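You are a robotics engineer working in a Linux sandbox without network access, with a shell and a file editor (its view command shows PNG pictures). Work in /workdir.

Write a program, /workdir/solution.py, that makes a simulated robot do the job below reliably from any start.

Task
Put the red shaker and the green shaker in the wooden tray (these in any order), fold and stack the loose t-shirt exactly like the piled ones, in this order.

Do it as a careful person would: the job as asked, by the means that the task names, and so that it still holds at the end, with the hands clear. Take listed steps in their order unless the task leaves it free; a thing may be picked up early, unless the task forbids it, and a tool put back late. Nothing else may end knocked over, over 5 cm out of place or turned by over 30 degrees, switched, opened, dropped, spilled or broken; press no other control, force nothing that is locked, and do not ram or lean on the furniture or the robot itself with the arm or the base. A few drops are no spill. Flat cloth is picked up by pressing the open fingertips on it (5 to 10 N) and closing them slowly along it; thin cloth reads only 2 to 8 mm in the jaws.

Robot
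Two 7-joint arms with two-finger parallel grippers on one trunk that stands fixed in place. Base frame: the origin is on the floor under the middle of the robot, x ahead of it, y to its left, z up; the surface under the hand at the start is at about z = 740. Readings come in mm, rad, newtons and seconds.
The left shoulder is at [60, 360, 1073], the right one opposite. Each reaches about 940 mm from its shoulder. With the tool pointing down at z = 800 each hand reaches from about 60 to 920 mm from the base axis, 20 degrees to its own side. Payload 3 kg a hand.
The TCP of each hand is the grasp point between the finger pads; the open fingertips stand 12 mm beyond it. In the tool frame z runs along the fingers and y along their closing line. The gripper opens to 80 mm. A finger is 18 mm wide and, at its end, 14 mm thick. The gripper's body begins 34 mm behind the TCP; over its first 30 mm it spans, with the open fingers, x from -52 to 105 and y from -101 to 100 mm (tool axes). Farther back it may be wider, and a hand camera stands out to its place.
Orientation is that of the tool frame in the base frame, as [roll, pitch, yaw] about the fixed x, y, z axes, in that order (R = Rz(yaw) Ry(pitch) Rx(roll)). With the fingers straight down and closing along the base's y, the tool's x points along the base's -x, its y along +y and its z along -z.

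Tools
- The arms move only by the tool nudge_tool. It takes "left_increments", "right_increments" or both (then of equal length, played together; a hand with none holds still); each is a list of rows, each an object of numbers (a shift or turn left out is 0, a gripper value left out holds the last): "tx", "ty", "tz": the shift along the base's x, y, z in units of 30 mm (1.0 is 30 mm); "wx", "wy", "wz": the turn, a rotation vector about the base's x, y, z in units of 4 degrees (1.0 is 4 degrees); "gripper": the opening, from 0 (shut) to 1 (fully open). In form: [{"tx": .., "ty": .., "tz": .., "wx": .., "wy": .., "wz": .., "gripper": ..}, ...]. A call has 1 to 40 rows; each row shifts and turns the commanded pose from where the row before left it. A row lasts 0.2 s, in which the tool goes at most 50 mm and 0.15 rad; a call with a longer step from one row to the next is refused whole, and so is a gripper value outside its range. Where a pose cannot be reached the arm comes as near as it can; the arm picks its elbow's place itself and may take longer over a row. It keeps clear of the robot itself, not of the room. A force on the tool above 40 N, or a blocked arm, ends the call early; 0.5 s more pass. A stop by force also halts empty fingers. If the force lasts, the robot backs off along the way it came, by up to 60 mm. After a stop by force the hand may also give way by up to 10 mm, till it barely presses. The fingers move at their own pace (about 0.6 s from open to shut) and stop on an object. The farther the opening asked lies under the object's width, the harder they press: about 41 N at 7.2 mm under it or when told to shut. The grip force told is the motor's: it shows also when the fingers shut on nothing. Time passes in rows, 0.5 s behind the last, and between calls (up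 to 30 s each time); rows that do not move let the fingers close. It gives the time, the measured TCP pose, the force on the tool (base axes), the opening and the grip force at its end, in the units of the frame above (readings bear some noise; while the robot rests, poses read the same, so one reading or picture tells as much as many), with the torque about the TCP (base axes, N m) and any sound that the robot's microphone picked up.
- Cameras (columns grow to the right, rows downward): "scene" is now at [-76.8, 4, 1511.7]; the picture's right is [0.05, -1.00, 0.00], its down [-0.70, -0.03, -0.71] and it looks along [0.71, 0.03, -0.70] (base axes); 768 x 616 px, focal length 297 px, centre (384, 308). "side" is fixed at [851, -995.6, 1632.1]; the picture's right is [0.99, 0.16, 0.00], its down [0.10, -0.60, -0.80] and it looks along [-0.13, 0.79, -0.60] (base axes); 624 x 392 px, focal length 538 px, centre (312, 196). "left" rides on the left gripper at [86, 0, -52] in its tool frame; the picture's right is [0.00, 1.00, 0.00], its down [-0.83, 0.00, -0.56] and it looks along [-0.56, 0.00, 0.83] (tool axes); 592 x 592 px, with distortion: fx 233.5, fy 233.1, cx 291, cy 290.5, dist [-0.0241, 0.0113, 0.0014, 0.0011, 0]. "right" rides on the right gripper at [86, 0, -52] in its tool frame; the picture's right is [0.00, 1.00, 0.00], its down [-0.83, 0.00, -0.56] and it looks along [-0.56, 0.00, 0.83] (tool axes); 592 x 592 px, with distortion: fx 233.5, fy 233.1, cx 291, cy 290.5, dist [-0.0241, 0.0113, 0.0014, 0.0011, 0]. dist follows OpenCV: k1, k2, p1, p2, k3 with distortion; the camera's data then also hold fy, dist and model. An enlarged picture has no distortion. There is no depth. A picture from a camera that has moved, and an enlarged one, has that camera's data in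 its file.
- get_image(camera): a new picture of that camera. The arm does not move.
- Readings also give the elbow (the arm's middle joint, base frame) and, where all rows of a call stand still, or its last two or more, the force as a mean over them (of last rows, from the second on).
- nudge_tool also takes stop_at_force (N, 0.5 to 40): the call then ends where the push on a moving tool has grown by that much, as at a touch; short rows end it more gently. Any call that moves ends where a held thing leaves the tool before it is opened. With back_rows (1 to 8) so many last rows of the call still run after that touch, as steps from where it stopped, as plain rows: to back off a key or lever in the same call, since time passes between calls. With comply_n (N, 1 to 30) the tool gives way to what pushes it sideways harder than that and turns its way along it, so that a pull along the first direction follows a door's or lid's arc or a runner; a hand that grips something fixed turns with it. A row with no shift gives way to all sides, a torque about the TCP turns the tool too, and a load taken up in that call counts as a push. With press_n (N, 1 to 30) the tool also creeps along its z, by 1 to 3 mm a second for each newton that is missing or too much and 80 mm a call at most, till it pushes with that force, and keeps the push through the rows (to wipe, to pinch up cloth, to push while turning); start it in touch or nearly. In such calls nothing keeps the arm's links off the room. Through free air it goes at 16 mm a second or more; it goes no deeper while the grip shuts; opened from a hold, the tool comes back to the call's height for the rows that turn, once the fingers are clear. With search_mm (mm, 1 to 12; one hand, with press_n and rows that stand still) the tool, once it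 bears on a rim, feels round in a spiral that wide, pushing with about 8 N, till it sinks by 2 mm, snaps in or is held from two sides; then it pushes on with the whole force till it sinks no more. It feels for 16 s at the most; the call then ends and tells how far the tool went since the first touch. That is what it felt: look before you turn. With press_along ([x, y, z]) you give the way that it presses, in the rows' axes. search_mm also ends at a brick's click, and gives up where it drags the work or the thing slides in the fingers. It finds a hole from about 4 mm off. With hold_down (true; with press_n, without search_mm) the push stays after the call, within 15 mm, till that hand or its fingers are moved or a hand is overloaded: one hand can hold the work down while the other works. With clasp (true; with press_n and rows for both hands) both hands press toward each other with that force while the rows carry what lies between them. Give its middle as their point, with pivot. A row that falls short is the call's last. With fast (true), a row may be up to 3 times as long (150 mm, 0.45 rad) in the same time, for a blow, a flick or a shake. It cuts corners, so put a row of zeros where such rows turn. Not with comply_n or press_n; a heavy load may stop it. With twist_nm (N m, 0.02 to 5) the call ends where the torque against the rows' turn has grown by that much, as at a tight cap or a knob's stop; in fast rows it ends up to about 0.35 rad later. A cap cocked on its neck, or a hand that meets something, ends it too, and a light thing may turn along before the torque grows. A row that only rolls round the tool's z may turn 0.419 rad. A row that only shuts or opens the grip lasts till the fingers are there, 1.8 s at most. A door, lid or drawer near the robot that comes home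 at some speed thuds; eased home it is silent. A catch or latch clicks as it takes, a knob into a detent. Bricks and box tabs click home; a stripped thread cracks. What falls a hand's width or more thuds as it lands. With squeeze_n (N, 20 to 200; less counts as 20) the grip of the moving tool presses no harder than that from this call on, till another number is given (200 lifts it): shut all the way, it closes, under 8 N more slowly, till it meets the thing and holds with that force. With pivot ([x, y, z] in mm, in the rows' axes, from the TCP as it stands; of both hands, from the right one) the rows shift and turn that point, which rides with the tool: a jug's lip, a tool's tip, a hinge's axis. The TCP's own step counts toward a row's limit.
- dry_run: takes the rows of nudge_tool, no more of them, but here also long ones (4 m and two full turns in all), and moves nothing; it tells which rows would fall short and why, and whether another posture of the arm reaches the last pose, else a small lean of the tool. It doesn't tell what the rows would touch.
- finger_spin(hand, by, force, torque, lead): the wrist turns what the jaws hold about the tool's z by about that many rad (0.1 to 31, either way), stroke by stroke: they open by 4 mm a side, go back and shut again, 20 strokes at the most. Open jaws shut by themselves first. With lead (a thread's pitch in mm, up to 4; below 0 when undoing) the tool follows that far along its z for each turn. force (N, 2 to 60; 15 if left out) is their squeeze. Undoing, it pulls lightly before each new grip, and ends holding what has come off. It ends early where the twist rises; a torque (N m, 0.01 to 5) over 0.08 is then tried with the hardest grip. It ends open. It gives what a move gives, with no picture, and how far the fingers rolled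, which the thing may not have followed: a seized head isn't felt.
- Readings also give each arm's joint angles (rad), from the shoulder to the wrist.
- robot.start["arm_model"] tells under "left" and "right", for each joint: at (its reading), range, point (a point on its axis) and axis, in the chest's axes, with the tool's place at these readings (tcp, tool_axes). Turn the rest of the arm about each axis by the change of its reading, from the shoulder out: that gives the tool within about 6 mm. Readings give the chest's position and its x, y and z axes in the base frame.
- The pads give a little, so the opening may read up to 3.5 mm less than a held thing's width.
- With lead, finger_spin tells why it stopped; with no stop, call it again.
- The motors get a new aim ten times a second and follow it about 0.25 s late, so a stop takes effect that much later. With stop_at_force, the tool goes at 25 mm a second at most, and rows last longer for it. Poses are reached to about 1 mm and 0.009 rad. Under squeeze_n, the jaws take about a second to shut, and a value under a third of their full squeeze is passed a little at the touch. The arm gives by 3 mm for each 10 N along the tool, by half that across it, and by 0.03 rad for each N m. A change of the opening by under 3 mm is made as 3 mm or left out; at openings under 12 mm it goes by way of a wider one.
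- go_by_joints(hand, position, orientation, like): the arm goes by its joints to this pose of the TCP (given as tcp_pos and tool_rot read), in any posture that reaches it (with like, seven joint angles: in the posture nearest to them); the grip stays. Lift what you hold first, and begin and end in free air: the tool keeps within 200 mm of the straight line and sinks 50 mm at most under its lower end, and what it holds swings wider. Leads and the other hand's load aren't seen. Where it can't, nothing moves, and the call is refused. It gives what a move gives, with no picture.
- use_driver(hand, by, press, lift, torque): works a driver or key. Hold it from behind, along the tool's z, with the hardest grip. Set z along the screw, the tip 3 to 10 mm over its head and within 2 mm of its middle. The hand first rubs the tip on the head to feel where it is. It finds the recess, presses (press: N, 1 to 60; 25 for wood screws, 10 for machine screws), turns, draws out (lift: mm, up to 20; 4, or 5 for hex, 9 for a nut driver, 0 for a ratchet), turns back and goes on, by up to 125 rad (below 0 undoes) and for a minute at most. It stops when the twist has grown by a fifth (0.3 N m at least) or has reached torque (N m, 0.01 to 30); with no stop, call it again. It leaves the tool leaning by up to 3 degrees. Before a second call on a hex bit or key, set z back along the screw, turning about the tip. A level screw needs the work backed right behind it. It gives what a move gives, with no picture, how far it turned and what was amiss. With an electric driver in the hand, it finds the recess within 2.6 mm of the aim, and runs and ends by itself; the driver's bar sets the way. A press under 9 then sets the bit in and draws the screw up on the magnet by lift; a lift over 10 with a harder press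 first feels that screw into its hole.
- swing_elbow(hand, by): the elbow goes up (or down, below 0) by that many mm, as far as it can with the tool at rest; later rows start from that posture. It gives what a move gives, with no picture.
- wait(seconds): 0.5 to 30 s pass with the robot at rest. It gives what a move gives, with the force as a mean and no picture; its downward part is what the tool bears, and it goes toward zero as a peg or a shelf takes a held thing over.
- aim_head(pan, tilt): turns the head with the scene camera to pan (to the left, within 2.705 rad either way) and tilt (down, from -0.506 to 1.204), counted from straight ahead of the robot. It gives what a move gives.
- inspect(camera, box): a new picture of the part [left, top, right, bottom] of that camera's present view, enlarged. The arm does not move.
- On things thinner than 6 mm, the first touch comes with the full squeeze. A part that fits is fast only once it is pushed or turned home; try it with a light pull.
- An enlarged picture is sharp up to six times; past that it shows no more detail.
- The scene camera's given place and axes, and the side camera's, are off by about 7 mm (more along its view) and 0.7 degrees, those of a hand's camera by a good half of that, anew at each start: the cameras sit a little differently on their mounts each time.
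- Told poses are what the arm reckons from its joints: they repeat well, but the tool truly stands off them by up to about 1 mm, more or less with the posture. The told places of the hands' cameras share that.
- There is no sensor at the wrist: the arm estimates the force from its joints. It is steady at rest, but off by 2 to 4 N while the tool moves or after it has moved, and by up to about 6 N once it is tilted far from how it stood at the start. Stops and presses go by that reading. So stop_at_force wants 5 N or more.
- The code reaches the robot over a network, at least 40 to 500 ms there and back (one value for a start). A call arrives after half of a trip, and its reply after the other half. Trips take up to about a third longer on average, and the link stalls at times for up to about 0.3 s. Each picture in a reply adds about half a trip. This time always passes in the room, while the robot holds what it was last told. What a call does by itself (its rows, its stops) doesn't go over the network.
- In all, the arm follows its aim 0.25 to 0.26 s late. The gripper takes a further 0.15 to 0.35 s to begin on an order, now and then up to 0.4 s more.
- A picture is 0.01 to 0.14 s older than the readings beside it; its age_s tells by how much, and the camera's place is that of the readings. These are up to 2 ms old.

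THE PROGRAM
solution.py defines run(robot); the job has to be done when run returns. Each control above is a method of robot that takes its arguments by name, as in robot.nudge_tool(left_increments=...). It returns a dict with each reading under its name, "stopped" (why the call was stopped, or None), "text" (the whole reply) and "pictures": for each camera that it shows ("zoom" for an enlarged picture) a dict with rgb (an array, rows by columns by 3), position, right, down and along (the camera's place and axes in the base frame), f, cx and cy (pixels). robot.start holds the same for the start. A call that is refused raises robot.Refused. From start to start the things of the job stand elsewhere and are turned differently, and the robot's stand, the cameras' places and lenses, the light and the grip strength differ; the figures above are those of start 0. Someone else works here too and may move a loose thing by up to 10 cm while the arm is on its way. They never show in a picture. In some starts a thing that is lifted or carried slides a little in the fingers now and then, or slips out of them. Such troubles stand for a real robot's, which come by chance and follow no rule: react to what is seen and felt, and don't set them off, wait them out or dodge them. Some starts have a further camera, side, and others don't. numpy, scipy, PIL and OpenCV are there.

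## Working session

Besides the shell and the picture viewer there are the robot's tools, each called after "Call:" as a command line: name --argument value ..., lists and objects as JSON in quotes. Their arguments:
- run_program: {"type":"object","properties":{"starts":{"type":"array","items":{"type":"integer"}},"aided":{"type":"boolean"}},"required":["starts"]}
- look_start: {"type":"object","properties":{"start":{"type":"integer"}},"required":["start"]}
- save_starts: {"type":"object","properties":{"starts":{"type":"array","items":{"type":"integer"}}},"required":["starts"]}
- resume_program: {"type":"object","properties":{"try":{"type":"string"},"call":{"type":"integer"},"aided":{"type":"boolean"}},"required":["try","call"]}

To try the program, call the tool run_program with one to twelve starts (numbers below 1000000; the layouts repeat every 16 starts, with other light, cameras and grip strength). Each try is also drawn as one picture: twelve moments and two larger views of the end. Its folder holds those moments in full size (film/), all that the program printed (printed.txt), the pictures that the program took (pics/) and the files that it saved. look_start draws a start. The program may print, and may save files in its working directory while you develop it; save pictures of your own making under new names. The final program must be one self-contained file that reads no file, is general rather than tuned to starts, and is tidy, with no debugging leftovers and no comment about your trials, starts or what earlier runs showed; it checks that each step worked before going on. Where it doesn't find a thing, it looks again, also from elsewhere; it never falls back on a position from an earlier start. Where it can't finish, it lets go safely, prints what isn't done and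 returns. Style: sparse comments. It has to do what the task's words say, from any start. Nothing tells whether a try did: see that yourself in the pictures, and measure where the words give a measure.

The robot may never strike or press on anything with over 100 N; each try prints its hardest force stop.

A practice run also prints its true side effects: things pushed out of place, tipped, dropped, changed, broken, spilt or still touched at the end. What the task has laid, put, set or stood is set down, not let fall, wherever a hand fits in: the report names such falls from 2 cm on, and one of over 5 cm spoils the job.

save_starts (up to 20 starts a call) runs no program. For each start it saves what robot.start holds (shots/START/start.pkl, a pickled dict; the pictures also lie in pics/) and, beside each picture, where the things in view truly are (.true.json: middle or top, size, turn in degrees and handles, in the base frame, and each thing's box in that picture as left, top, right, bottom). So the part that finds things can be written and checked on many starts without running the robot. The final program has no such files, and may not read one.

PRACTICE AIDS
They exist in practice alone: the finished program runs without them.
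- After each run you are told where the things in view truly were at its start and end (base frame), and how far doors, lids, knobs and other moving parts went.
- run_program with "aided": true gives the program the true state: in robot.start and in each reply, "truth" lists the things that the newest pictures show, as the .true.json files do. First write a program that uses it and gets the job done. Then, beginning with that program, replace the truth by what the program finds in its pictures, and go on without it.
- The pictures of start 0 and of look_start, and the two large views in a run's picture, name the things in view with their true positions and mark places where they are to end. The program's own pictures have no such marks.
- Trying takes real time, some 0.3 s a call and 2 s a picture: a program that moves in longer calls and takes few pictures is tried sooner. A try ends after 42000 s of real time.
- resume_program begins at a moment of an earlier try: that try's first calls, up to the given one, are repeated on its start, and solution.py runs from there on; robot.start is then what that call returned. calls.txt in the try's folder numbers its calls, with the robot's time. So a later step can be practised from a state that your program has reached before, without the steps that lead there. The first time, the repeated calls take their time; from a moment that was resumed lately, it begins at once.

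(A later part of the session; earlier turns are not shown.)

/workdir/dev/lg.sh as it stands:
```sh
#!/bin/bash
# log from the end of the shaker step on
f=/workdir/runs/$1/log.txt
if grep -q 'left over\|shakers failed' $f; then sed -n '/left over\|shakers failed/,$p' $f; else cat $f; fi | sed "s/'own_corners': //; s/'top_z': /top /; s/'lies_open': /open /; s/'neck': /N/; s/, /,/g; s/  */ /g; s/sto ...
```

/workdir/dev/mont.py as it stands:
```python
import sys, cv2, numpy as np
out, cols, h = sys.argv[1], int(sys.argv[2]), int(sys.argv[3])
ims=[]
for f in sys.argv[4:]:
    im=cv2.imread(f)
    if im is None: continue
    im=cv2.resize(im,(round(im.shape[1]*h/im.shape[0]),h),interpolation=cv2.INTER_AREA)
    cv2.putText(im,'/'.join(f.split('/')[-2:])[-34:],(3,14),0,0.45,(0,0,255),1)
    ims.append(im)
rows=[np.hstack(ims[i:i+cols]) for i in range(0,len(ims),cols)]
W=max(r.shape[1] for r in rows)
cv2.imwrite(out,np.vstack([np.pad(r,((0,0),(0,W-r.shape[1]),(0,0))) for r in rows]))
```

Call:
run_program --starts '[36,43,33,42,39,44]' --aided true

```text
start 36: the program ran to its end; ended at 565 s after 228 calls; force stops 0; side effects: club pile was pushed out of place; picture: runs/018_start36/film.png
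truly, at the start (base frame, mm): red shaker middle [440.0, -247.0, 760.0], turned 49.0 degrees; shaker tray top [828.0, -458.0, 745.0], turned -97.0 degrees; green shaker middle [636.0, -346.0, 760.0], turned 76.0 degrees; yellow t-shirt middle [580.0, -176.0, 766.0], its own corners (two of the hem, then the upper outer ends) [[599.0, -180.0, 741.0], [555.0, -129.0, 741.0], [527.0, -98.0, 745.0], [659.0, -236.0, 741.0]], the middle of its top edge [558.0, -63.0, 741.0], 24% lying open; folded yellow t-shirt middle [506.0, -555.0, 771.0], turned -89.0 degrees; folded yellow t-shirt middle [516.0, -551.0, 750.0], turned -92.0 degrees; tension nut middle [499.0, 299.0, 818.0], turned -90.0 degrees; pickup ring middle [525.0, -735.0, 744.0], turned -90.0 degrees
truly, at the end (base frame, mm): red shaker middle [829.0, -438.0, 764.0], turned 88.0 degrees; shaker tray top [828.0, -458.0, 745.0], turned -97.0 degrees; green shaker middle [837.0, -485.0, 764.0], turned -70.0 degrees; yellow t-shirt middle [613.0, -27.0, 746.0], its own corners (two of the hem, then the upper outer ends) [[717.0, 219.0, 751.0], [546.0, 12.0, 746.0], [724.0, -277.0, 745.0], [408.0, 89.0, 749.0]], the middle of its top edge [502.0, -157.0, 742.0], 69% lying open; scrap tray middle [474.0, 585.0, 755.0], turned -90.0 degrees; folded yellow t-shirt middle [504.0, -433.0, 771.0], turned -89.0 degrees; drum hoop middle [560.0, 385.0, 806.0], turned -90.0 degrees; folded yellow t-shirt middle [516.0, -432.0, 750.0], turned -89.0 degrees; pickup ring middle [525.0, -735.0, 744.0], turned -90.0 degrees; mesh head middle [549.0, 385.0, 800.0], turned -90.0 degrees
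truly, parts that move: second window handle turns from 0 (shut) to 90 (open) degrees: 0 at the start, 0 to 0 on the way, 0 at the end
Stopped: the t-shirt could not be folded neatly
Not done: the t-shirt is not folded and stacked.

start 43: the program ran to its end; ended at 412 s after 174 calls; force stops 1, the hardest at 123 N; side effects: none; picture: runs/018_start43/film.png
truly, at the start (base frame, mm): red shaker middle [626.0, 65.0, 760.0], turned 14.0 degrees; shaker tray top [872.0, -105.0, 745.0], turned -80.0 degrees; green shaker middle [570.0, 212.0, 760.0], turned 118.0 degrees; yellow t-shirt middle [762.0, 241.0, 766.0], its own corners (two of the hem, then the upper outer ends) [[778.0, 232.0, 741.0], [754.0, 294.0, 741.0], [737.0, 333.0, 745.0], [815.0, 158.0, 741.0]], the middle of its top edge [779.0, 355.0, 741.0], 24% lying open; folded yellow t-shirt middle [599.0, -105.0, 771.0], turned -85.0 degrees; folded yellow t-shirt middle [611.0, -97.0, 750.0], turned -87.0 degrees; pickup ring middle [625.0, -285.0, 744.0], turned -90.0 degrees; gold pickup middle [760.0, -285.0, 752.0], turned -90.0 degrees; pickup ring middle [625.0, -370.0, 744.0], turned -90.0 degrees; tension nut middle [599.0, 749.0, 818.0], turned -90.0 degrees; black pickup middle [760.0, -370.0, 752.0], turned -90.0 degrees; wooden tray middle [872.0, -105.0, 757.0], turned -80.0 degrees
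truly, at the end (base frame, mm): red shaker middle [884.0, -72.0, 764.0], turned 95.0 degrees; shaker tray top [872.0, -105.0, 745.0], turned -80.0 degrees; green shaker middle [863.0, -117.0, 764.0], turned 104.0 degrees; yellow t-shirt middle [611.0, 250.0, 744.0], its own corners (two of the hem, then the upper outer ends) [[760.0, 482.0, 742.0], [441.0, 467.0, 748.0], [440.0, 177.0, 736.0], [807.0, 184.0, 744.0]], the middle of its top edge [618.0, 52.0, 742.0], 94% lying open; tension nut middle [599.0, 749.0, 818.0], turned -90.0 degrees
Stopped: the t-shirt could not be folded neatly
Not done: the t-shirt is not folded and stacked.

start 33: the program ran to its end; ended at 359 s after 158 calls; force stops 0; side effects: none; picture: runs/018_start33/film.png
truly, at the start (base frame, mm): red shaker middle [569.0, 72.0, 760.0], turned 99.0 degrees; shaker tray top [903.0, -240.0, 745.0], turned -122.0 degrees; green shaker middle [706.0, -42.0, 760.0], turned 140.0 degrees; yellow t-shirt middle [653.0, 183.0, 766.0], its own corners (two of the hem, then the upper outer ends) [[668.0, 172.0, 741.0], [650.0, 236.0, 741.0], [638.0, 276.0, 745.0], [699.0, 95.0, 741.0]], the middle of its top edge [681.0, 294.0, 741.0], 24% lying open; folded yellow t-shirt middle [606.0, -209.0, 771.0], turned -94.0 degrees; folded yellow t-shirt middle [616.0, -209.0, 750.0], turned -96.0 degrees; pickup ring middle [625.0, -435.0, 744.0], turned -90.0 degrees; tension nut middle [599.0, 598.0, 818.0], turned -90.0 degrees; gold pickup middle [760.0, -435.0, 752.0], turned -90.0 degrees; pickup ring middle [625.0, -520.0, 744.0], turned -90.0 degrees
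truly, at the end (base frame, mm): red shaker middle [890.0, -257.0, 764.0], turned 104.0 degrees; shaker tray top [903.0, -240.0, 745.0], turned -122.0 degrees; green shaker middle [917.0, -213.0, 764.0], turned 115.0 degrees; yellow t-shirt middle [605.0, -207.0, 792.0], its own corners (two of the hem, then the upper outer ends) [[694.0, -95.0, 750.0], [699.0, -262.0, 787.0], [655.0, -213.0, 786.0], [650.0, -253.0, 799.0]], the middle of its top edge [719.0, -218.0, 782.0], 31% lying open; tension nut middle [599.0, 598.0, 818.0], turned -90.0 degrees
truly, parts that move: second window handle turns from 0 (shut) to 90 (open) degrees: 0 at the start, 0 to 0 on the way, 0 at the end

start 42: the program ran to its end; ended at 393 s after 156 calls; force stops 0; side effects: none; picture: runs/018_start42/film.png
truly, at the start (base frame, mm): red shaker middle [535.0, -93.0, 760.0], turned -81.0 degrees; shaker tray top [905.0, -243.0, 745.0], turned -94.0 degrees; green shaker middle [611.0, -182.0, 760.0], turned 162.0 degrees; yellow t-shirt middle [724.0, 51.0, 766.0], its own corners (two of the hem, then the upper outer ends) [[739.0, 39.0, 741.0], [726.0, 104.0, 741.0], [717.0, 145.0, 745.0], [762.0, -41.0, 741.0]], the middle of its top edge [762.0, 159.0, 741.0], 24% lying open; folded yellow t-shirt middle [592.0, -344.0, 771.0], turned -89.0 degrees; folded yellow t-shirt middle [602.0, -340.0, 750.0], turned -92.0 degrees; tension nut middle [599.0, 499.0, 818.0], turned -90.0 degrees; pickup ring middle [625.0, -535.0, 744.0], turned -90.0 degrees; gold pickup middle [760.0, -535.0, 752.0], turned -90.0 degrees; pickup ring middle [625.0, -620.0, 744.0], turned -90.0 degrees; wooden tray middle [905.0, -243.0, 757.0], turned -94.0 degrees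; drum hoop middle [660.0, 585.0, 806.0], turned -90.0 degrees; mesh head middle [649.0, 585.0, 800.0], turned -90.0 degrees; black pickup middle [760.0, -620.0, 752.0], turned -90.0 degrees
truly, at the end (base frame, mm): red shaker middle [891.0, -268.0, 764.0], turned -100.0 degrees; shaker tray top [906.0, -243.0, 745.0], turned -94.0 degrees; green shaker middle [922.0, -229.0, 764.0], turned -115.0 degrees; yellow t-shirt middle [583.0, -342.0, 792.0], its own corners (two of the hem, then the upper outer ends) [[673.0, -227.0, 742.0], [683.0, -393.0, 789.0], [638.0, -346.0, 786.0], [626.0, -392.0, 798.0]], the middle of its top edge [696.0, -321.0, 784.0], 30% lying open; tension nut middle [599.0, 499.0, 818.0], turned -90.0 degrees; drum hoop middle [660.0, 585.0, 806.0], turned -90.0 degrees

start 39: the program ran to its end; ended at 346 s after 157 calls; force stops 1, the hardest at 40 N; side effects: none; picture: runs/018_start39/film.png
truly, at the start (base frame, mm): red shaker middle [686.0, -15.0, 760.0], turned 7.0 degrees; shaker tray top [857.0, -125.0, 745.0], turned -73.0 degrees; green shaker middle [519.0, 27.0, 760.0], turned -27.0 degrees; yellow t-shirt middle [756.0, 156.0, 766.0], its own corners (two of the hem, then the upper outer ends) [[773.0, 147.0, 741.0], [746.0, 208.0, 741.0], [728.0, 246.0, 745.0], [814.0, 75.0, 741.0]], the middle of its top edge [769.0, 270.0, 741.0], 24% lying open; folded yellow t-shirt middle [605.0, -183.0, 771.0], turned -89.0 degrees; folded yellow t-shirt middle [615.0, -179.0, 750.0], turned -91.0 degrees; pickup ring middle [625.0, -385.0, 744.0], turned -90.0 degrees; pickup ring middle [625.0, -470.0, 744.0], turned -90.0 degrees; gold pickup middle [760.0, -385.0, 752.0], turned -90.0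 degrees
truly, at the end (base frame, mm): red shaker middle [881.0, -134.0, 764.0], turned 89.0 degrees; shaker tray top [857.0, -125.0, 745.0], turned -73.0 degrees; green shaker middle [838.0, -106.0, 764.0], turned 78.0 degrees; yellow t-shirt middle [600.0, -185.0, 793.0], its own corners (two of the hem, then the upper outer ends) [[697.0, -80.0, 803.0], [707.0, -232.0, 788.0], [630.0, -167.0, 786.0], [634.0, -235.0, 796.0]], the middle of its top edge [712.0, -196.0, 785.0], 30% lying open; tension nut middle [599.0, 649.0, 818.0], turned -90.0 degrees

start 44: the program ran to its end; ended at 371 s after 156 calls; force stops 0; side effects: none; picture: runs/018_start44/film.png
truly, at the start (base frame, mm): red shaker middle [566.0, 47.0, 760.0], turned 44.0 degrees; shaker tray top [903.0, -127.0, 745.0], turned -53.0 degrees; green shaker middle [711.0, -68.0, 760.0], turned 83.0 degrees; yellow t-shirt middle [713.0, 175.0, 766.0], its own corners (two of the hem, then the upper outer ends) [[727.0, 162.0, 741.0], [718.0, 228.0, 741.0], [711.0, 270.0, 745.0], [746.0, 82.0, 741.0]], the middle of its top edge [757.0, 281.0, 741.0], 24% lying open; folded yellow t-shirt middle [604.0, -262.0, 771.0], turned -89.0 degrees; folded yellow t-shirt middle [614.0, -258.0, 750.0], turned -91.0 degrees; pickup ring middle [625.0, -435.0, 744.0], turned -90.0 degrees; tension nut middle [599.0, 599.0, 818.0], turned -90.0 degrees; wooden tray middle [903.0, -127.0, 757.0], turned -53.0 degrees
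truly, at the end (base frame, mm): red shaker middle [895.0, -104.0, 764.0], turned 53.0 degrees; shaker tray top [903.0, -127.0, 745.0], turned -53.0 degrees; green shaker middle [922.0, -145.0, 764.0], turned 90.0 degrees; yellow t-shirt middle [581.0, 97.0, 744.0], its own corners (two of the hem, then the upper outer ends) [[521.0, 334.0, 748.0], [708.0, 318.0, 742.0], [783.0, -20.0, 744.0], [629.0, 4.0, 749.0]], the middle of its top edge [541.0, -101.0, 742.0], 76% lying open; tension nut middle [599.0, 599.0, 818.0], turned -90.0 degrees
Stopped: the t-shirt could not be folded neatly
Not done: the t-shirt is not folded and stacked.
```

```bash
cd /workdir && python dev/seq.py 5 2.0 018_start33 018_start42 018_start39 018_start44 && cp tmp/m.png tmp/m1.png && python dev/seq.py 5 2.0 018_start43 018_start36 && cp tmp/m.png tmp/m2.png; ls runs/018_start43
```

```text
bare.png
calls.txt
film
film.png
log.txt
p01.jpg
p01.pkl
p02.jpg
p02.pkl
p03.jpg
p03.pkl
p04.jpg
p04.pkl
p05.jpg
p05.pkl
p06.jpg
p06.pkl
p07.jpg
p07.pkl
p08.jpg
p08.pkl
p09.jpg
p09.pkl
p10.jpg
p10.pkl
p11.jpg
p11.pkl
p12.jpg
p12.pkl
p13.jpg
p13.pkl
p14.jpg
p14.pkl
p15.jpg
p15.pkl
p16.jpg
p16.pkl
p17.jpg
p17.pkl
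p18.jpg
p18.pkl
p19.jpg
p19.pkl
p20.jpg
p20.pkl
p21.jpg
p21.pkl
p22.jpg
p22.pkl
p23.jpg
p23.pkl
p24.fit
p24.jpg
p24.pkl
p25.jpg
p25.pkl
p26.jpg
p26.pkl
p27.fit
p27.jpg
p27.pkl
p28.jpg
p28.pkl
p29.jpg
p29.pkl
p30.fit
p30.jpg
p30.pkl
p31.jpg
p31.pkl
p32.fit
p32.jpg
p32.pkl
p33.jpg
p33.pkl
p34.fit
p34.jpg
p34.pkl
p35.fit
p35.jpg
p35.pkl
p36.jpg
p36.pkl
p37.jpg
p37.pkl
pics
printed.txt
solution.py
```

View /workdir/tmp/m1.png

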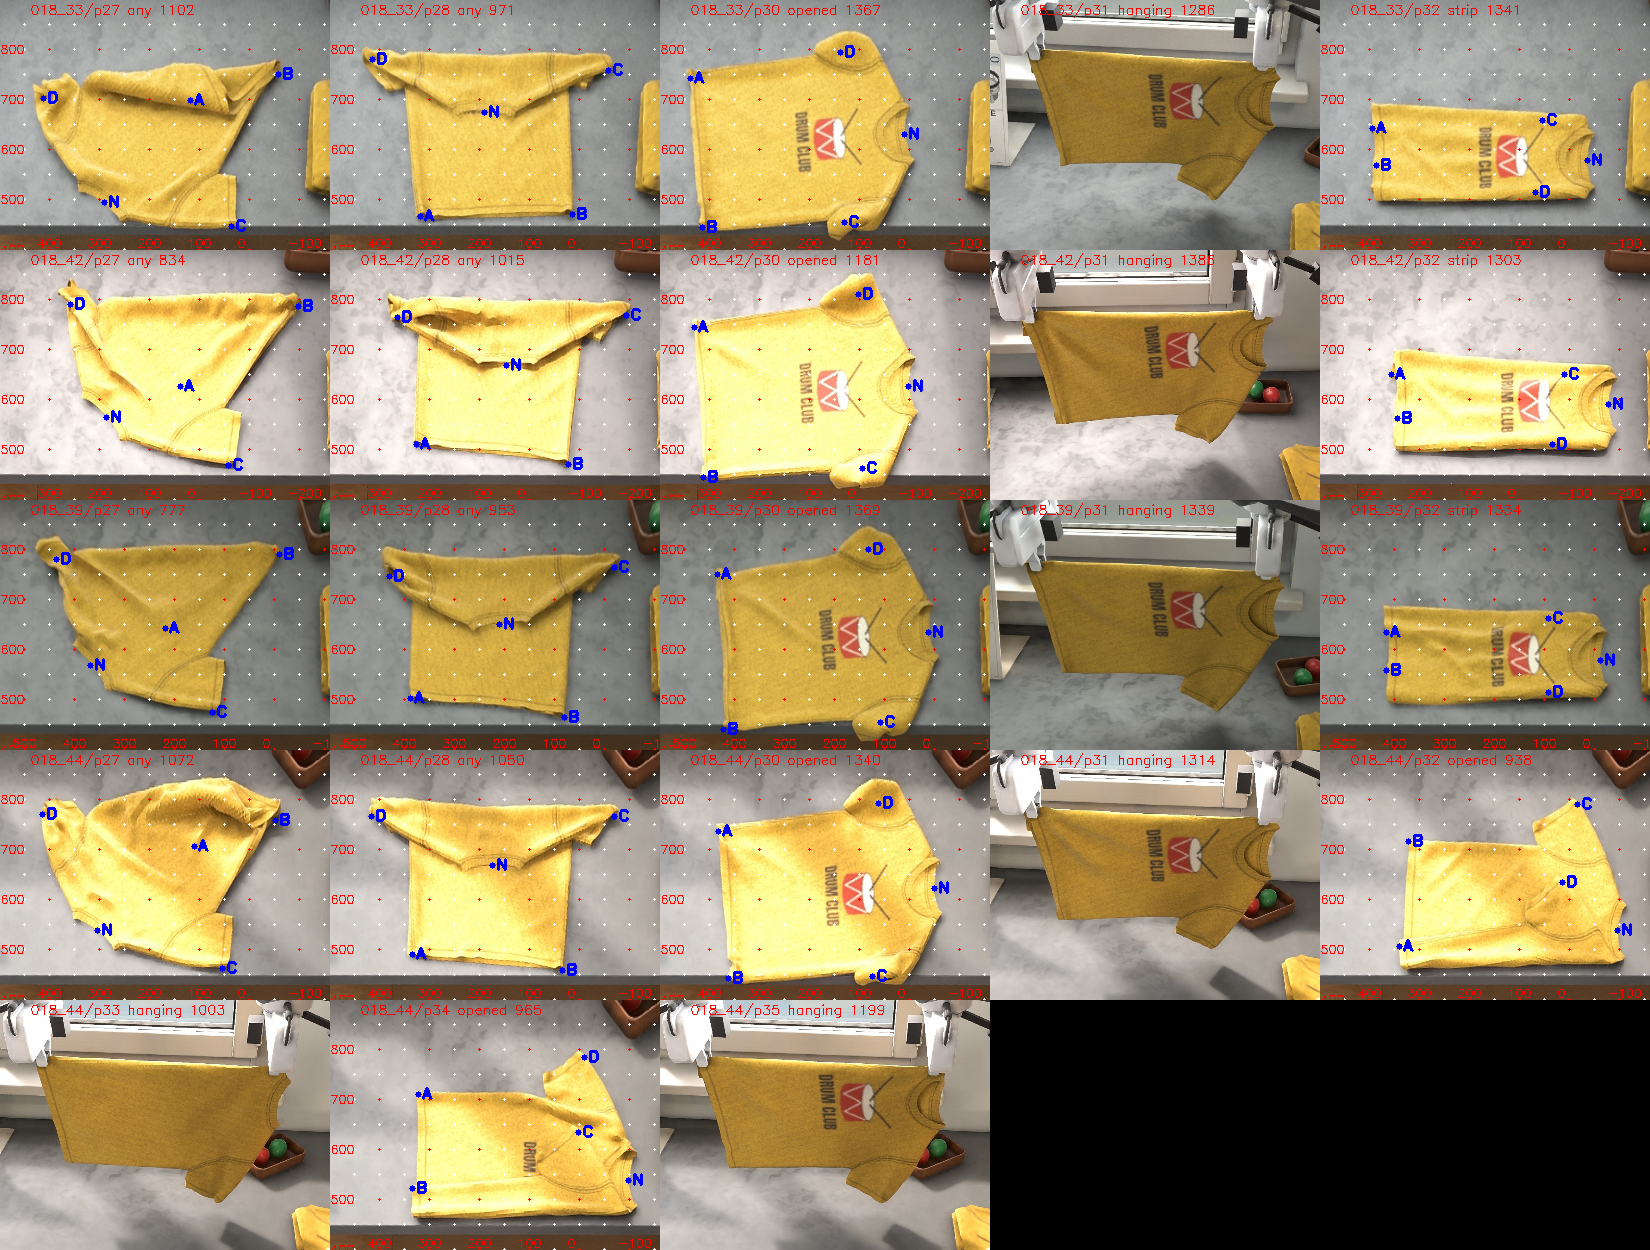

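View /workdir/tmp/m2.png

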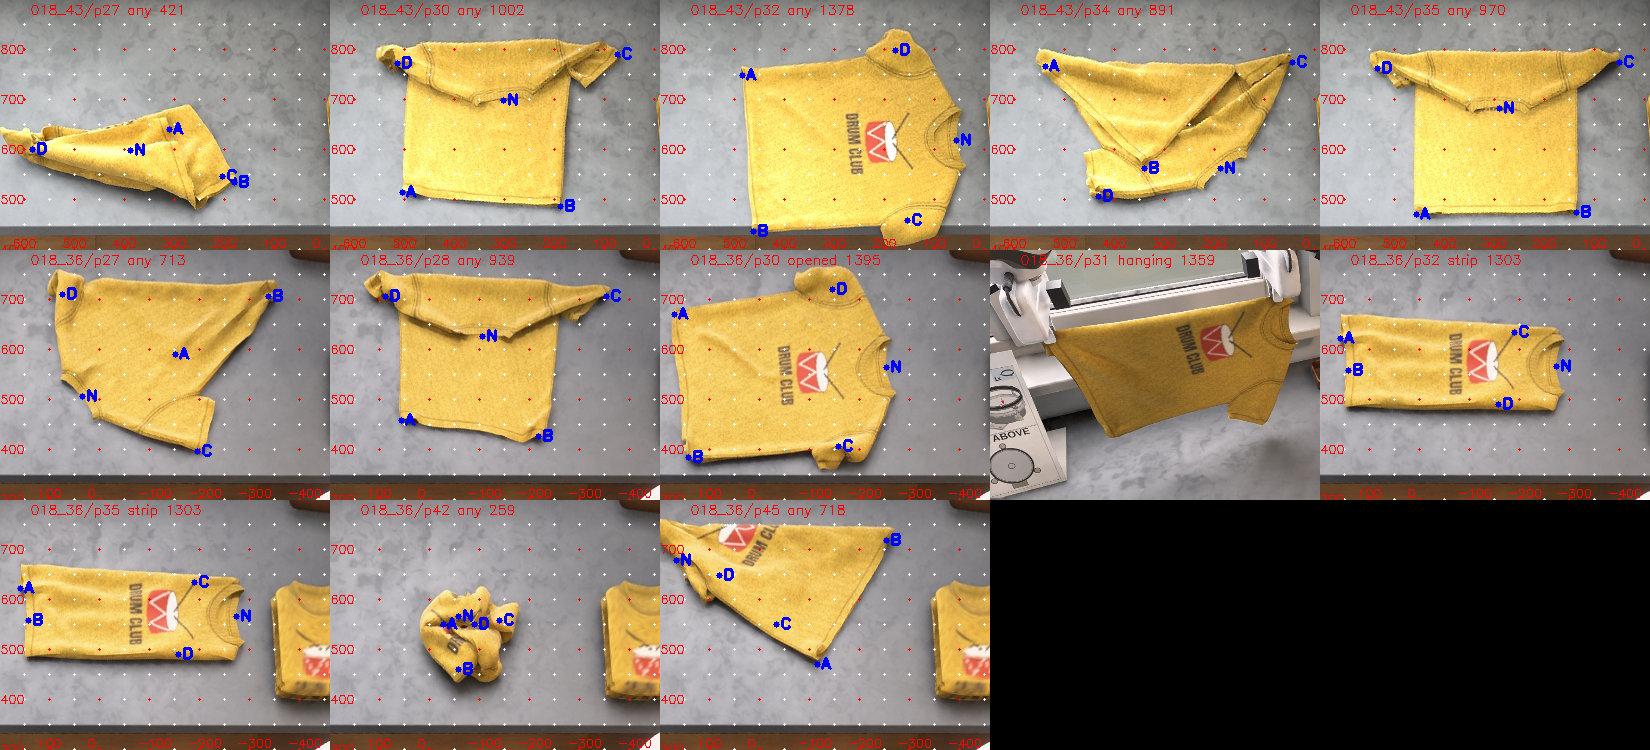

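```bash
cd /workdir && dev/lg.sh 018_start43 230 | grep -v 'travel\|follow' | sed -n 1,140p
```

```text
[107.1|327] left over []
[107.1|327] variant {'rounds': 6,'hem': 8}
[112.7|344] p21 left {top 813,[[778,232,741],[754,294,741],[737,333,745],[815,158,741]],open 0.24,N[779,355,741]}
[121.7|368] p22 right {top 813,[[778,232,741],[754,294,741],[737,333,745],[815,158,741]],open 0.24,N[779,355,741]}
[125.7|379] p23 scene {top 813,[[778,232,741],[754,294,741],[737,333,745],[815,158,741]],open 0.24,N[779,355,741]}
[125.7|379] pile [ 595.72 -103.42] 0.09377575579057025 [99.55 88.61] 38.0 room -7.13288656530699 740.8627994682937 mark [-55.26 0.64]
[125.7|381] p24 scene {top 813,[[778,232,741],[754,294,741],[737,333,745],[815,158,741]],open 0.24,N[779,355,741]}
[125.7|382] fit any score 307 origin [721.8 134.11] angle 91 matched 0.19 area 40
[131.3|397] p25 left {top 813,[[778,232,741],[754,294,741],[737,333,745],[815,158,741]],open 0.24,N[779,355,741]}
[131.3|397] tips [array([836.,133.]),array([757.,140.]),array([669.,212.]),array([657.,290.]),array([742.,376.]),array([809.,345.])] known []
[136.4|479] down l[822. 150. 757.] o49.9 f0 F[-0.1 0. 0.2]
[138.2|535] pressed {'left': np.float64(3.4)} l[823. 150. 756.] o49.9 f0 F[-2.4 0. 7. ]
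[140.9|637] shut [] l[824. 151. 756.] o5.3 f38 F[-1.2 0.5 9.5]
[153.8|944] p26 scene {top 792,[[640,311,759],[545,185,742],[550,203,741],[600,584,762]],open 0.33,N[597,389,742]}
[153.8|944] ends [array([637.,644.]),array([643.,540.]),array([687.,273.]),array([485.,250.]),array([546.,180.])]
[163.1|990] down l[625. 628. 759.] o46.1 f0 F[-0.3 0. -0.4] r[548. 194. 760.] o39.6 f0 F[ 0.4 -0.7 -1.2]
[164.9|1021] left told [625.46 627.7 759.3 -1.75 -0. -0. ] off [ 0.44 -0. -7.1 0. 0. 0. ] []
[164.9|1021] pressed {'left': np.float64(-0.1),'right': np.float64(2.7)} l[626. 628. 752.] o45.8 f0 F[-2.6 -2. 6.5] r[549. 195. 755.] o39.6 f0 F[-1.1 -0.4 6.9]
[168.4|1103] shut ['left'] l[625. 628. 754.] o0.0 f29 F[-0.3 -1.1 -0.5] r[550. 195. 755.] o3.8 f38 F[-0.8 0.3 6.6]
[178.3|1219] p27 scene {top 791,[[640,310,759],[535,181,744],[546,203,741],[600,584,762]],open 0.33,N[597,389,742]}
[178.3|1219] fit any score 421 origin [483.67 606.89] angle 271 matched 0.27 area 50
[178.3|1219] side 1 hem 0 False collar 1.00 0.00 shoulder 0 None
[178.3|1219] side -1 hem 0 False collar 0.00 0.80 shoulder 0 None
[184.1|1236] p28 left {top 791,[[640,310,759],[535,181,744],[546,203,741],[600,584,762]],open 0.33,N[597,389,742]}
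[184.1|1236] tips [array([601.,616.]),array([539.,177.]),array([674.,262.]),array([483.,252.])] known []
[189.5|1314] down l[598. 594. 758.] o49.9 f0 F[ 1.3 -0.3 2.9]
[191.2|1359] pressed {'left': np.float64(5.1)} l[597. 594. 757.] o49.9 f0 F[ 0.4 -0.2 6.8]
[193.7|1445] shut [] l[598. 594. 758.] o7.0 f18 F[ 0.8 -0.6 6.3]
[208.2|1781] p29 scene {top 784,[[596,423,741],[673,195,742],[615,192,753],[602,607,751]],open 0.36,N[554,401,742]}
[208.2|1782] ends [array([613.,644.]),array([546.,307.]),array([562.,256.]),array([679.,201.]),array([617.,187.])]
[216.8|1817] down l[611. 624. 759.] o46.6 f0 F[ 1. -0.4 -0.2] r[618. 200. 760.] o39.8 f0 F[-0.7 0.8 0.8]
[218.5|1860] left told [610.75 623.8 759.3 -1.55 0. -0. ] off [ 0.75 0.5 -7.1 0. -0. 0. ] []
[218.5|1860] right told [618.32 200.19 759.88 1.59 -0. 0.05] off [ 0.68 1.21 -6.48 0. 0. 0.01] []
[218.5|1860] pressed {'left': np.float64(-0.1),'right': np.float64(0.5)} l[612. 624. 752.] o46.6 f0 F[ 1.2 -0.6 5.8] r[619. 201. 753.] o40.1 f0 F[-0.9 -1.6 6.6]
[220.7|1926] shut ['left','right'] l[610. 624. 753.] o4.3 f38 F[ 0.9 -0.3 -0.9] r[618. 201. 754.] o2.6 f38 F[-2.3 0.5 3. ]
[225.6|2088] taut 419.1741666745012 -> 490.0 l[ 426. 542. 1122.] o4.3 f39 F[ 0.4 -4.3 -0.4] r[ 425. 52. 1121.] o2.6 f38 F[ 1.5 2.3 -1.5]
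[236.4|2265] p30 scene {top 772,[[515,503,749],[486,187,745],[790,74,750],[772,514,750]],open 0.71,N[699,302,746]}
[236.4|2266] fit any score 1002 origin [496.52 347.02] angle -4 matched 0.61 area 110
[236.4|2266] side 1 hem 1 False collar 0.00 0.00 shoulder 0 None
[236.4|2266] side -1 hem 1 False collar 0.00 0.00 shoulder 0 None
[245.5|2300] down l[525. 481. 759.] o30.5 f0 F[ 0.9 -1.4 -0.3] r[502. 207. 759.] o29.8 f0 F[-0.2 -1. -1.5]
[247.3|2342] pressed {'left': np.float64(1.8),'right': np.float64(1.8)} l[526. 481. 754.] o30.2 f0 F[-1.4 -1.1 7.9] r[503. 208. 755.] o29.5 f0 F[-1.7 0.8 6.8]
[253.2|2499] shut [] l[526. 481. 755.] o4.1 f10 F[ 0.2 -1.3 6.5] r[503. 208. 755.] o3.4 f14 F[ 0.5 -0.5 7. ]
[253.2|2499] hem way 35 1.04 460 10 [643.49 -14.51] [596.76 451.15]
[257.2|2569] right told [ 567.65 203.9 1213.73 1.48 0.17 0.19] off [-1.85 0. -6.13 0. -0.01 -0.01] []
[257.2|2572] p31 scene {top 1210,[[582,496,1198],[561,188,1197],[550,182,854],[610,508,878]],open 0.12,N[566,335,788]}
[266.5|2724] left told [735.26 465.04 762.34 -3.04 -0.01 -0. ] off [-0.06 -0.74 0.86 -0. 0. -0. ] stopped in row 34 (right hand): the force on the tool passed its limit at 123 N (the readings are from after t []
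[266.5|2724] right told [454.63 429.94 763.46 0.1 0.34 0.67] off [ 0.47 -0.24 7.64 -0.01 -0.01 -0.04] stopped in row 34 (right hand): the force on the tool passed its limit at 123 N (the readings are from after t []
[277.9|2798] p32 scene {top 767,[[748,483,748],[436,462,743],[458,154,741],[799,178,749]],open 0.92,N[619,55,742]}
[277.9|2798] fit any score 1378 origin [608.83 472.57] angle 270 matched 0.76 area 136
[277.9|2798] side 1 hem 1 False collar 1.00 1.00 shoulder 1 0.77 turn -0.00
[277.9|2798] side -1 hem 1 False collar 1.00 1.00 shoulder 1 0.44 turn 0.14
[277.9|2799] tips [array([762.,482.]),array([454.,463.]),array([837.,174.]),array([454., 87.]),array([565., 41.]),array([676., 49.])] known [array([739.,462.]),array([473.,448.]),array([750.,132.]),array([466.,118.])]
[286.4|2843] down l[739. 462. 755.] o33.6 f0 F[0.3 0.6 0.4]
[288.1|2878] pressed {'left': np.float64(2.2)} l[740. 462. 754.] o33.6 f0 F[0.2 1.5 7.2]
[294.1|2995] shut [] l[740. 462. 754.] o5.8 f7 F[ 0.8 -1.8 7.2]
[306.8|3179] p33 scene {top 783,[[579,610,742],[593,351,742],[560,112,748],[654,360,747]],open 0.4,N[578,230,742]}
[306.8|3179] ends [array([598.,623.]),array([560.,591.]),array([675.,431.]),array([688.,400.]),array([679.,322.]),array([697.,300.]),array([526.,276.]),array([530.,200.]),array([654.,144.]),array([550.,113.])]
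[314.7|3204] down l[594. 603. 760.] o36.0 f0 F[ 0.8 -0.5 0.1] r[557. 126. 760.] o39.6 f0 F[-0.2 0.3 0.9]
[316.5|3236] pressed {'left': np.float64(2.6),'right': np.float64(1.7)} l[595. 603. 755.] o36.2 f0 F[-0.4 -1.8 7.5] r[558. 126. 754.] o39.6 f0 F[ 0.5 -1.4 6.7]
[319.7|3303] shut [] l[595. 604. 755.] o4.8 f34 F[-0.9 -0.4 8.6] r[558. 126. 754.] o3.1 f38 F[ 0.8 -1.9 6.9]
[323.5|3378] taut 476.2325372156157 -> 490.0 l[ 426. 543. 1122.] o4.8 f34 F[-0.3 -1.6 -1.3] r[ 426. 54. 1122.] o3.1 f38 F[ 0.1 0. -0.6]
[334.5|3491] p34 scene {top 771,[[765,538,742],[562,341,751],[775,44,754],[507,433,757]],open 0.62,N[563,187,742]}
[334.5|3492] fit any score 891 origin [896.24 439.04] angle 217 matched 0.54 area 94
[334.5|3492] side 1 hem 0 False collar 1.00 1.00 shoulder 1 0.69 turn 0.10
[334.5|3492] side -1 hem 0 False collar 1.00 1.00 shoulder 1 0.97 turn 0.03
[344.6|3543] down l[525. 429. 759.] o36.7 f0 F[-0.1 1.5 0. ] r[761. 74. 761.] o37.2 f0 F[-0.5 0. -3.1]
[346.4|3572] pressed {'left': np.float64(3.2),'right': np.float64(3.6)} l[525. 429. 756.] o36.7 f0 F[-1.6 0.1 7.2] r[764. 74. 758.] o37.2 f0 F[-2.7 1.5 7.2]
[352.3|3698] shut [] l[525. 429. 756.] o4.3 f6 F[ 0.4 -1.6 6.9] r[765. 74. 757.] o4.3 f32 F[-2.3 1.1 6.3]
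[356.8|3789] taut 428.8278366324639 -> 460.0 l[ 426. 527. 1122.] o4.3 f5 F[ 0. -1.9 -0.1] r[ 426. 68. 1122.] o4.3 f32 F[ 2.1 2. -2.3]
[361.2|3875] left told [770.66 518.67 770.3 -1.57 0. 0. ] off [ 0.94 -0.47 0.6 -0. -0.01 0.01] []
[361.2|3875] right told [769.13 76.13 771.36 1.96 0.13 0.08] off [-5.23 -1.03 3.04 0. -0. -0. ] ['ow 15 (row 15: the arm is stretched; short by 6.0 mm and 0.0 rad)']
[362.7|3900] left told [781.6 518.2 772.9 -1.57 -0.01 0.01] off [-0.5 -0.2 -0.9 0. -0. 0. ] []
[362.7|3900] right told [773.9 75.1 776.4 1.96 0.12 0.08] off [-8.2 -0.2 -1.2 -0. 0. 0. ] ['ow 3 (row 3: the arm is stretched; short by 9.0 mm and 0.0 rad)']
[363.6|3906] left told [783.1 518.2 806.9 -1.57 -0.01 0.01] off [1. 0.6 0.8 0. 0. 0. ] []
[363.6|3906] right told [775.4 75.1 810.4 1.96 0.12 0.08] off [ -4.7 -0.8 -11.1 -0. 0.01 0. ] ['ow 1 (row 1: the arm is stretched; short by 13.0 mm and 0.0 rad)']
[365.1|3910] left told [784.6 518.2 840.9 -1.57 -0.01 0.01] off [ 0.4 -0.1 -0.2 0. 0. 0. ] []
[365.1|3910] right told [776.9 75.1 844.4 1.96 0.12 0.08] off [ -3.6 -1.9 -12.6 -0. -0. 0. ] ['ow 1 (row 1: the arm is stretched; short by 12.0 mm and 0.0 rad)']
[370.8|3925] p35 scene {top 769,[[470,457,742],[473,136,747],[775,50,748],[763,534,747]],open 0.74,N[682,290,746]}
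[370.8|3925] fit any score 970 origin [470.99 299.03] angle -1 matched 0.59 area 113
[370.8|3925] side 1 hem 1 False collar 0.00 0.00 shoulder 0 None
[370.8|3925] side -1 hem 1 False collar 0.00 0.00 shoulder 0 None
[379.3|3955] down l[485. 437. 758.] o30.2 f0 F[-0.1 -0.9 -0.2] r[487. 158. 759.] o30.2 f0 F[-0.7 0.7 0.1]
[381.0|3982] pressed {'left': np.float64(2.1),'right': np.float64(1.9)} l[486. 437. 754.] o30.0 f0 F[-1.7 -0.8 6.8] r[488. 159. 754.] o30.0 f0 F[1. 0.4 6.5]
[387.0|4081] shut [] l[487. 437. 754.] o4.6 f13 F[ 0.3 -1.5 6.8] r[488. 159. 755.] o4.3 f12 F[-0.3 -0.1 7. ]
[387.0|4081] hem way 35 1.04 460 10 [646.4 -14.51] [599.67 451.15]
[390.2|4124] p36 scene {top 1208,[[576,460,1198],[577,134,1197],[548,125,852],[535,463,860]],open 0.11,N[583,291,784]}
[398.7|4265] right told [454.71 429.65 763.47 0.1 0.34 0.67] off [ 0.49 1.65 7.73 -0. -0. -0.02] []
[398.7|4265] hem down l[740. 465. 762.] o4.3 f11 F[-0.2 -0.9 0.1] r[455. 431. 771.] o3.6 f9 F[-0.5 0.8 7.8]
[402.0|4316] left told [739.38 481.25 764.3 -3.04 0. 0. ] off [-0.18 -0.45 -0.1 -0. 0. 0. ] []
[402.0|4316] right told [453.6 447.22 773.2 0.1 0.34 0.65] off [ 0.8 -6.82 -1.3 0. 0. 0. ] ['ow 4 (row 4: the arm is stretched; short by 7.0 mm and 0.0 rad)']
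[403.1|4327] right told [453.12 452. 841.2 0.1 0.34 0.65] off [-1.32 -1.2 -8.2 -0.01 0. 0.02] []
[403.1|4327] Traceback (most recent call last):
 File "solution.py",line 1712,in run
 shirt.run()
 ~~~~~~~~~^^
 File "solution.py",line 1369,in run
 raise Trouble('the t-shirt could not be folded neatly')
<run_path>.Trouble: the t-shirt could not be folded neatly

[411.3|4348] p37 scene {top 774,[[760,482,742],[441,467,748],[440,177,736],[807,184,744]],open 0.94,N[618,52,742]}
[411.3|4348] end [{'name': 'yellow t-shirt','centre': [611.0,250.0,744.0],'corners': [[441.0,467.0,748.0],[444.0,95.0,741.0],[799.0,117.0,755.0],[760.0,482.0,742.0]],top 774.0}]
```

```bash
cd /workdir && for s in 33 42 39 36 44; do echo == $s; dev/lg.sh 018_start$s 330 | grep 'stretched\|hanging print\|widths\|stacking\|over pile\|on pile\|stack \|pushed\|shaken\|end \[\|hem down'; done; ls runs/018_start33/*.jpg | tail -12
```

```text
== 33
[242.5|2520] hem down l[729. 424. 761.] o3.2 f31 F[ 0. -2.2 3.2] r[455. 392. 761.] o3.8 f8 F[ 3.1 -1. -0.3]
[274.3|2829] stretched 384.44575973129554 -> 396.44575973129554 {'right': 26.0,'left': 44} l[ 720. 373. 1102.] o3.8 f10 F[ 1.1 -2.2 1. ] r[ 719. -23. 1103.] o3.1 f26 F[ 1.2 1.7 -1.4]
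[274.3|2832] hanging print 495 [262.59 -4.86] holds [[11.0,88.0],[407.0,74.0]] beyond 24 low edge [-169.48 -163.74 -158.66]
[289.4|3044] widths [(10,np.float64(-94.0),np.float64(96.0)),(65,np.float64(-94.0),np.float64(95.0)),(120,np.float64(-93.0),np.float64(92.0)),(175,np.float64(-92.0),np.float64(90.0)),(230,np.float64(-88.0),np.float64(89.0)),(285,np.float64(-86.0),np.float64(88.0)),(340,np.float64(-83.0),np.float64(84.0))] ends -0.867908522972052
[319.5|3396] stacking drag 50 span 130.2880470220669 {'left': 54,'right': 54}
[325.8|3552] over pile l[ 768. -148. 988.] o6.1 f15 F[-0.2 -2.8 2.3] r[ 762. -291. 987.] o6.3 f12 F[ 1.2 0.9 -0.8]
[329.8|3668] on pile l[ 520. -134. 814.] o6.1 f16 F[ 0. -2.5 0.8] r[ 510. -270. 814.] o6.3 f11 F[3.5 0.6 0.5]
[357.9|3777] stack [ 6.03 -3.98] 0.02 [6.35 7.87] height 24.0 mark [-40.74 -7.92] [15.26 -8.7 ] beyond 19 [15. 12. 10. 10. 7. 2. 1. 2. 1. 3. 5. 4. 11. 16. 19. 15.]
[357.9|3777] pushed back 0.0
[357.9|3780] end [{'name': 'yellow t-shirt','centre': [605.0,-207.0,792.0],'corners': [[499.0,-291.0,804.0],[705.0,-315.0,791.0],[694.0,-95.0,750.0],[522.0,-105.0,788.0]],top 813.0}]
== 42
[270.9|2673] hem down l[731. 316. 765.] o3.4 f21 F[-0.3 -0.4 0.5] r[459. 290. 761.] o3.8 f4 F[2.1 0.2 2.1]
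[303.4|3015] stretched 392.04589012627576 -> 404.04589012627576 {'right': 26.0,'left': 44} l[ 721. 234. 1104.] o3.4 f21 F[-1.7 0.4 -1.3] r[ 720. -169. 1103.] o3.6 f20 F[ 0.4 0.3 -1.3]
[303.4|3020] hanging print 509 [261.31 2.49] holds [[8.0,94.0],[411.0,66.0]] beyond 18 low edge [-158.85 -155.57 -155.69]
[316.7|3193] widths [(10,np.float64(-98.0),np.float64(101.0)),(65,np.float64(-97.0),np.float64(97.0)),(120,np.float64(-94.0),np.float64(93.0)),(175,np.float64(-92.0),np.float64(89.0)),(230,np.float64(-86.0),np.float64(87.0)),(285,np.float64(-85.0),np.float64(85.0)),(340,np.float64(-85.0),np.float64(85.0))] ends -2.86247952050281
[348.0|3529] stacking drag 45 span 129.22684396969112 {'left': 54,'right': 54}
[354.5|3684] over pile l[ 739. -269. 986.] o6.3 f15 F[-0.8 -3.1 -0.6] r[ 748. -412. 989.] o6.5 f8 F[0.3 2.1 0.3]
[358.8|3788] on pile l[ 497. -278. 815.] o6.3 f14 F[-0.3 -1.4 -1.8] r[ 500. -416. 814.] o6.5 f8 F[0.6 1.7 0.5]
[390.6|3929] stack [-0.12 1.27] 0.05 [5.54 6.7 ] height 27.0 mark [-50.84 2.29] [4.67 1. ] beyond 18 [ 9. 9. 11. 15. 18. -1. 4. 8. 9. 8. 10. 9. 9. 6. -0. 6.]
[390.6|3929] pushed back 0.0
[390.6|3934] end [{'name': 'yellow t-shirt','centre': [583.0,-342.0,792.0],'corners': [[479.0,-270.0,801.0],[490.0,-439.0,802.0],[674.0,-445.0,786.0],[679.0,-220.0,747.0]],top 812.0}]
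== 39
[237.0|2472] hem down l[729. 418. 764.] o3.2 f9 F[-1.3 -0.8 -0.1] r[460. 389. 763.] o3.2 f13 F[ 0.3 -1.8 2. ]
[267.4|2719] stretched 375.86191738071795 -> 395.0 {'right': 26.0,'left': 44} l[ 721. 393. 1103.] o3.2 f42 F[-1.1 -2.4 -0.5] r[ 720. -2. 1102.] o2.9 f32 F[ 1.1 0.5 -0.2]
[267.4|2722] hanging print 486 [260.97 -1.97] holds [[13.0,85.0],[407.0,77.0]] beyond 21 low edge [-163.85 -160.68 -159.62]
[280.9|2929] widths [(10,np.float64(-93.0),np.float64(96.0)),(65,np.float64(-96.0),np.float64(94.0)),(120,np.float64(-93.0),np.float64(90.0)),(175,np.float64(-90.0),np.float64(88.0)),(230,np.float64(-86.0),np.float64(86.0)),(285,np.float64(-84.0),np.float64(86.0)),(340,np.float64(-82.0),np.float64(84.0))] ends 0.8259268462523129
[305.4|3118] stacking drag 50 span 127.3377277967798 {'left': 54,'right': 54}
[311.6|3283] over pile l[ 761. -110. 990.] o4.5 f41 F[-2.3 0.3 1.9] r[ 767. -248. 987.] o4.9 f41 F[0.6 0.3 2.1]
[315.1|3399] on pile l[ 512. -118. 817.] o4.5 f41 F[0.2 1.5 1.6] r[ 514. -253. 815.] o4.9 f41 F[ 1.1 0.1 -0.5]
[344.8|3521] stack [ 4.98 -2.49] 0.02 [2.64 8.87] height 30.0 mark [-50.74 -5.76] [ 4.36 -7.02] beyond 20 [ 8. 2. 11. 15. 20. 1. 2. 1. 0. 4. 3. 2. 13. 17. 15. 13.]
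[344.8|3521] pushed back 0.0
[344.8|3524] end [{'name': 'yellow t-shirt','centre': [600.0,-185.0,793.0],'corners': [[501.0,-101.0,801.0],[502.0,-268.0,806.0],[702.0,-283.0,799.0],[690.0,-66.0,771.0]],top 814.0}]
== 36
[248.1|2663] hem down l[652. 155. 763.] o3.8 f24 F[-1.4 0.5 -0.9] r[400. 130. 764.] o4.3 f5 F[-0.6 -1.2 -1.4]
[279.5|3016] stretched 386.12327574223565 -> 398.1232757422356 {'right': 26.0,'left': 44} l[ 698. 141. 1104.] o3.8 f23 F[-1.1 -0.6 -1.3] r[ 698. -256. 1103.] o3.8 f23 F[ 2.2 -0.2 -1.8]
[279.5|3021] hanging print 478 [260.05 1.23] holds [[3.0,91.0],[401.0,71.0]] beyond 21 low edge [-163.37 -155.45 -155.53]
[294.5|3198] widths [(10,np.float64(-89.0),np.float64(92.0)),(65,np.float64(-89.0),np.float64(89.0)),(120,np.float64(-90.0),np.float64(88.0)),(175,np.float64(-87.0),np.float64(87.0)),(230,np.float64(-85.0),np.float64(86.0)),(285,np.float64(-84.0),np.float64(84.0)),(340,np.float64(-83.0),np.float64(81.0))] ends 2.600038155459036 
[319.1|3270] pushed 130 None [-0.19 -2.11 2.48 0. -0. 0. ] r[ 504. -536. 765.] o79.9 f0 F[-2.7 -6.4 9. ]
[331.4|3305] widths [(10,np.float64(-89.0),np.float64(93.0)),(65,np.float64(-89.0),np.float64(89.0)),(120,np.float64(-89.0),np.float64(89.0)),(175,np.float64(-88.0),np.float64(86.0)),(230,np.float64(-85.0),np.float64(86.0)),(285,np.float64(-84.0),np.float64(84.0)),(340,np.float64(-84.0),np.float64(82.0))] ends 1.9234271524607838
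[353.0|3655] stacking drag 35 span 124.59483032122446 {'left': 54,'right': 54}
[359.8|3808] over pile l[ 644. -358. 984.] o6.2 f12 F[-2.2 -0.1 0.1] r[ 654. -497. 988.] o6.5 f11 F[0.1 1.8 0.6]
[364.4|3919] on pile l[ 411. -369. 813.] o6.5 f11 F[-1.1 -0.7 -0.2] r[ 414. -502. 812.] o6.5 f10 F[-0.3 -1.3 -0.3]
[398.7|4097] stack [ 6.78 -0.56] 0.02 [2.93 9.62] height 30.0 mark [-45.99 2.3 ] [9.34 2.67] beyond 26 [10. 8. 15. 22. 26. -4. -1. 2. 4. 2. 1. -1. 13. 17. 17. 14.]
[563.7|6151] end [{'name': 'yellow t-shirt','centre': [613.0,-27.0,746.0],'corners': [[413.0,101.0,742.0],[531.0,-205.0,742.0],[738.0,-275.0,750.0],[710.0,228.0,748.0]],top 767.0},{'name': 'folded yellow t-shirt','centre': [504.0,-433.0,771.0],'size': [189.0,229.0,21.0],'yaw': -89.0},{'name': 'folded yellow t-shirt','centre': [5
== 44
[262.5|2587] hem down l[728. 368. 763.] o3.5 f12 F[-1.8 0.7 0. ] r[456. 339. 762.] o2.0 f45 F[1.2 0.3 0.6]
[294.0|2921] stretched 391.12944177297754 -> 403.12944177297754 {'right': 26.0,'left': 44} l[ 716. 319. 1101.] o3.2 f45 F[-1.7 -1.9 -0.3] r[ 718. -82. 1104.] o3.0 f40 F[-0.2 1.1 0.6]
[294.0|2927] hanging print 657 [295.16 -34.16] holds [[8.0,101.0],[410.0,69.0]] beyond 24 low edge [-158.71 -156.04 -153.26]
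[324.1|3253] stretched 391.4222998197925 -> 403.42229981979244 {'right': 26.0,'left': 44} l[ 718. 319. 1104.] o3.5 f45 F[-1.9 -1.4 -0.2] r[ 718. -83. 1104.] o3.0 f45 F[-0.3 2. -2. ]
[324.1|3257] hanging print 202 [ 411.45 -124.34] holds [[7.0,85.0],[411.0,76.0]] beyond 31 low edge [-155.86 -158.33 -161.08]
[357.5|3645] stretched 390.2943279548128 -> 402.29432795481284 {'right': 26.0,'left': 44} l[ 718. 319. 1104.] o3.2 f45 F[-1.2 -1.2 -2.2] r[ 718. -83. 1104.] o3.5 f13 F[-1. 0.8 0.1]
[357.5|3649] hanging print 611 [288.67 -18.51] holds [[6.0,92.0],[408.0,72.0]] beyond 27 low edge [-162.29 -159.93 -157.98]
[370.6|3777] end [{'name': 'yellow t-shirt','centre': [581.0,97.0,744.0],'corners': [[456.0,328.0,748.0],[472.0,-100.0,750.0],[783.0,-20.0,744.0],[719.0,317.0,743.0]],top 760.0}]
runs/018_start33/p30.jpg
runs/018_start33/p31.jpg
runs/018_start33/p32.jpg
runs/018_start33/p33.jpg
runs/018_start33/p34.jpg
runs/018_start33/p35.jpg
runs/018_start33/p36.jpg
runs/018_start33/p37.jpg
runs/018_start33/p38.jpg
runs/018_start33/p39.jpg
runs/018_start33/p40.jpg
runs/018_start33/p41.jpg
```

```bash
cd /workdir && for s in 33 42 39 36; do dev/lg.sh 018_start$s 90 | grep ' p[34][0-9] ' | cut -c1-40 | tr '\n' ';'; echo; done; python dev/mont.py tmp/m.png 4 400 runs/018_start33/p3{7,8,9}.jpg runs/018_start33/p40.jpg runs/018_start42/p3{7,8,9}.jpg runs/018_start42/p40.jpg runs/018_start39/p3{6,7,8,9}.jpg runs/018_start36/p3{8,9}.jpg runs/018_start36/p4{0,1}.jpg
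```

```text
[253.7|2576] p30 scene {top 775,[[742,43;[274.3|2832] p31 scene {top 1105,[[729,3;[289.4|3044] p32 scene {top 760,[[643,39;[294.5|3058] p33 left {top 760,[[643,393;[343.9|3739] p36 left {top 813,[[694,-95;[353.3|3763] p37 right {top 813,[[694,-9;[357.9|3775] p38 scene {top 813,[[694,-9;[357.9|3778] p40 scene {top 813,[[694,-9;[357.9|3780] p41 scene {top 813,[[694,-9;
[283.1|2736] p30 scene {top 774,[[744,33;[303.4|3020] p31 scene {top 1107,[[726,2;[316.7|3193] p32 scene {top 761,[[651,25;[323.1|3207] p33 left {top 761,[[651,256;[376.6|3891] p36 right {top 812,[[673,-2;[386.2|3915] p37 right {top 812,[[673,-2;[390.6|3927] p38 scene {top 812,[[673,-2;[390.6|3931] p40 scene {top 812,[[673,-2;[390.6|3934] p41 scene {top 812,[[673,-2;
[248.5|2533] p30 scene {top 776,[[750,43;[267.4|2722] p31 scene {top 1102,[[739,4;[280.9|2929] p32 scene {top 762,[[633,41;[286.4|2943] p33 left {top 762,[[633,417;[331.3|3484] p36 left {top 814,[[697,-80;[340.9|3509] p37 right {top 814,[[697,-8;[344.8|3519] p38 scene {top 814,[[697,-8;[344.8|3522] p40 scene {top 814,[[697,-8;[344.8|3524] p41 scene {top 814,[[697,-8;
[258.4|2715] p30 scene {top 779,[[670,17;[279.5|3021] p31 scene {top 1106,[[708,1;[294.5|3198] p32 scene {top 763,[[622,15;[300.7|3212] p33 right {top 763,[[622,15;[327.3|3293] p34 right {top 763,[[622,15;[331.4|3305] p35 scene {top 763,[[622,15;[385.9|4072] p38 right {top 816,[[605,-3;[394.7|4087] p39 right {top 816,[[605,-3;[398.7|4096] p40 scene {top 816,[[605,-3;[428.3|4529] p42 scene {top 816,[[551,-2;[435.1|4545] p43 left {top 816,[[551,-28;[458.8|4945] p44 scene {top 789,[[441,-1;[495.4|5436] p45 scene {top 775,[[470,-1;[524.4|5729] p46 scene {top 792,[[519,15;[554.3|6120] p47 scene {top 767,[[717,21;[559.7|6136] p48 right {top 767,[[717,21;[563.7|6149] p49 scene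 {top 767,[[717,21;
```

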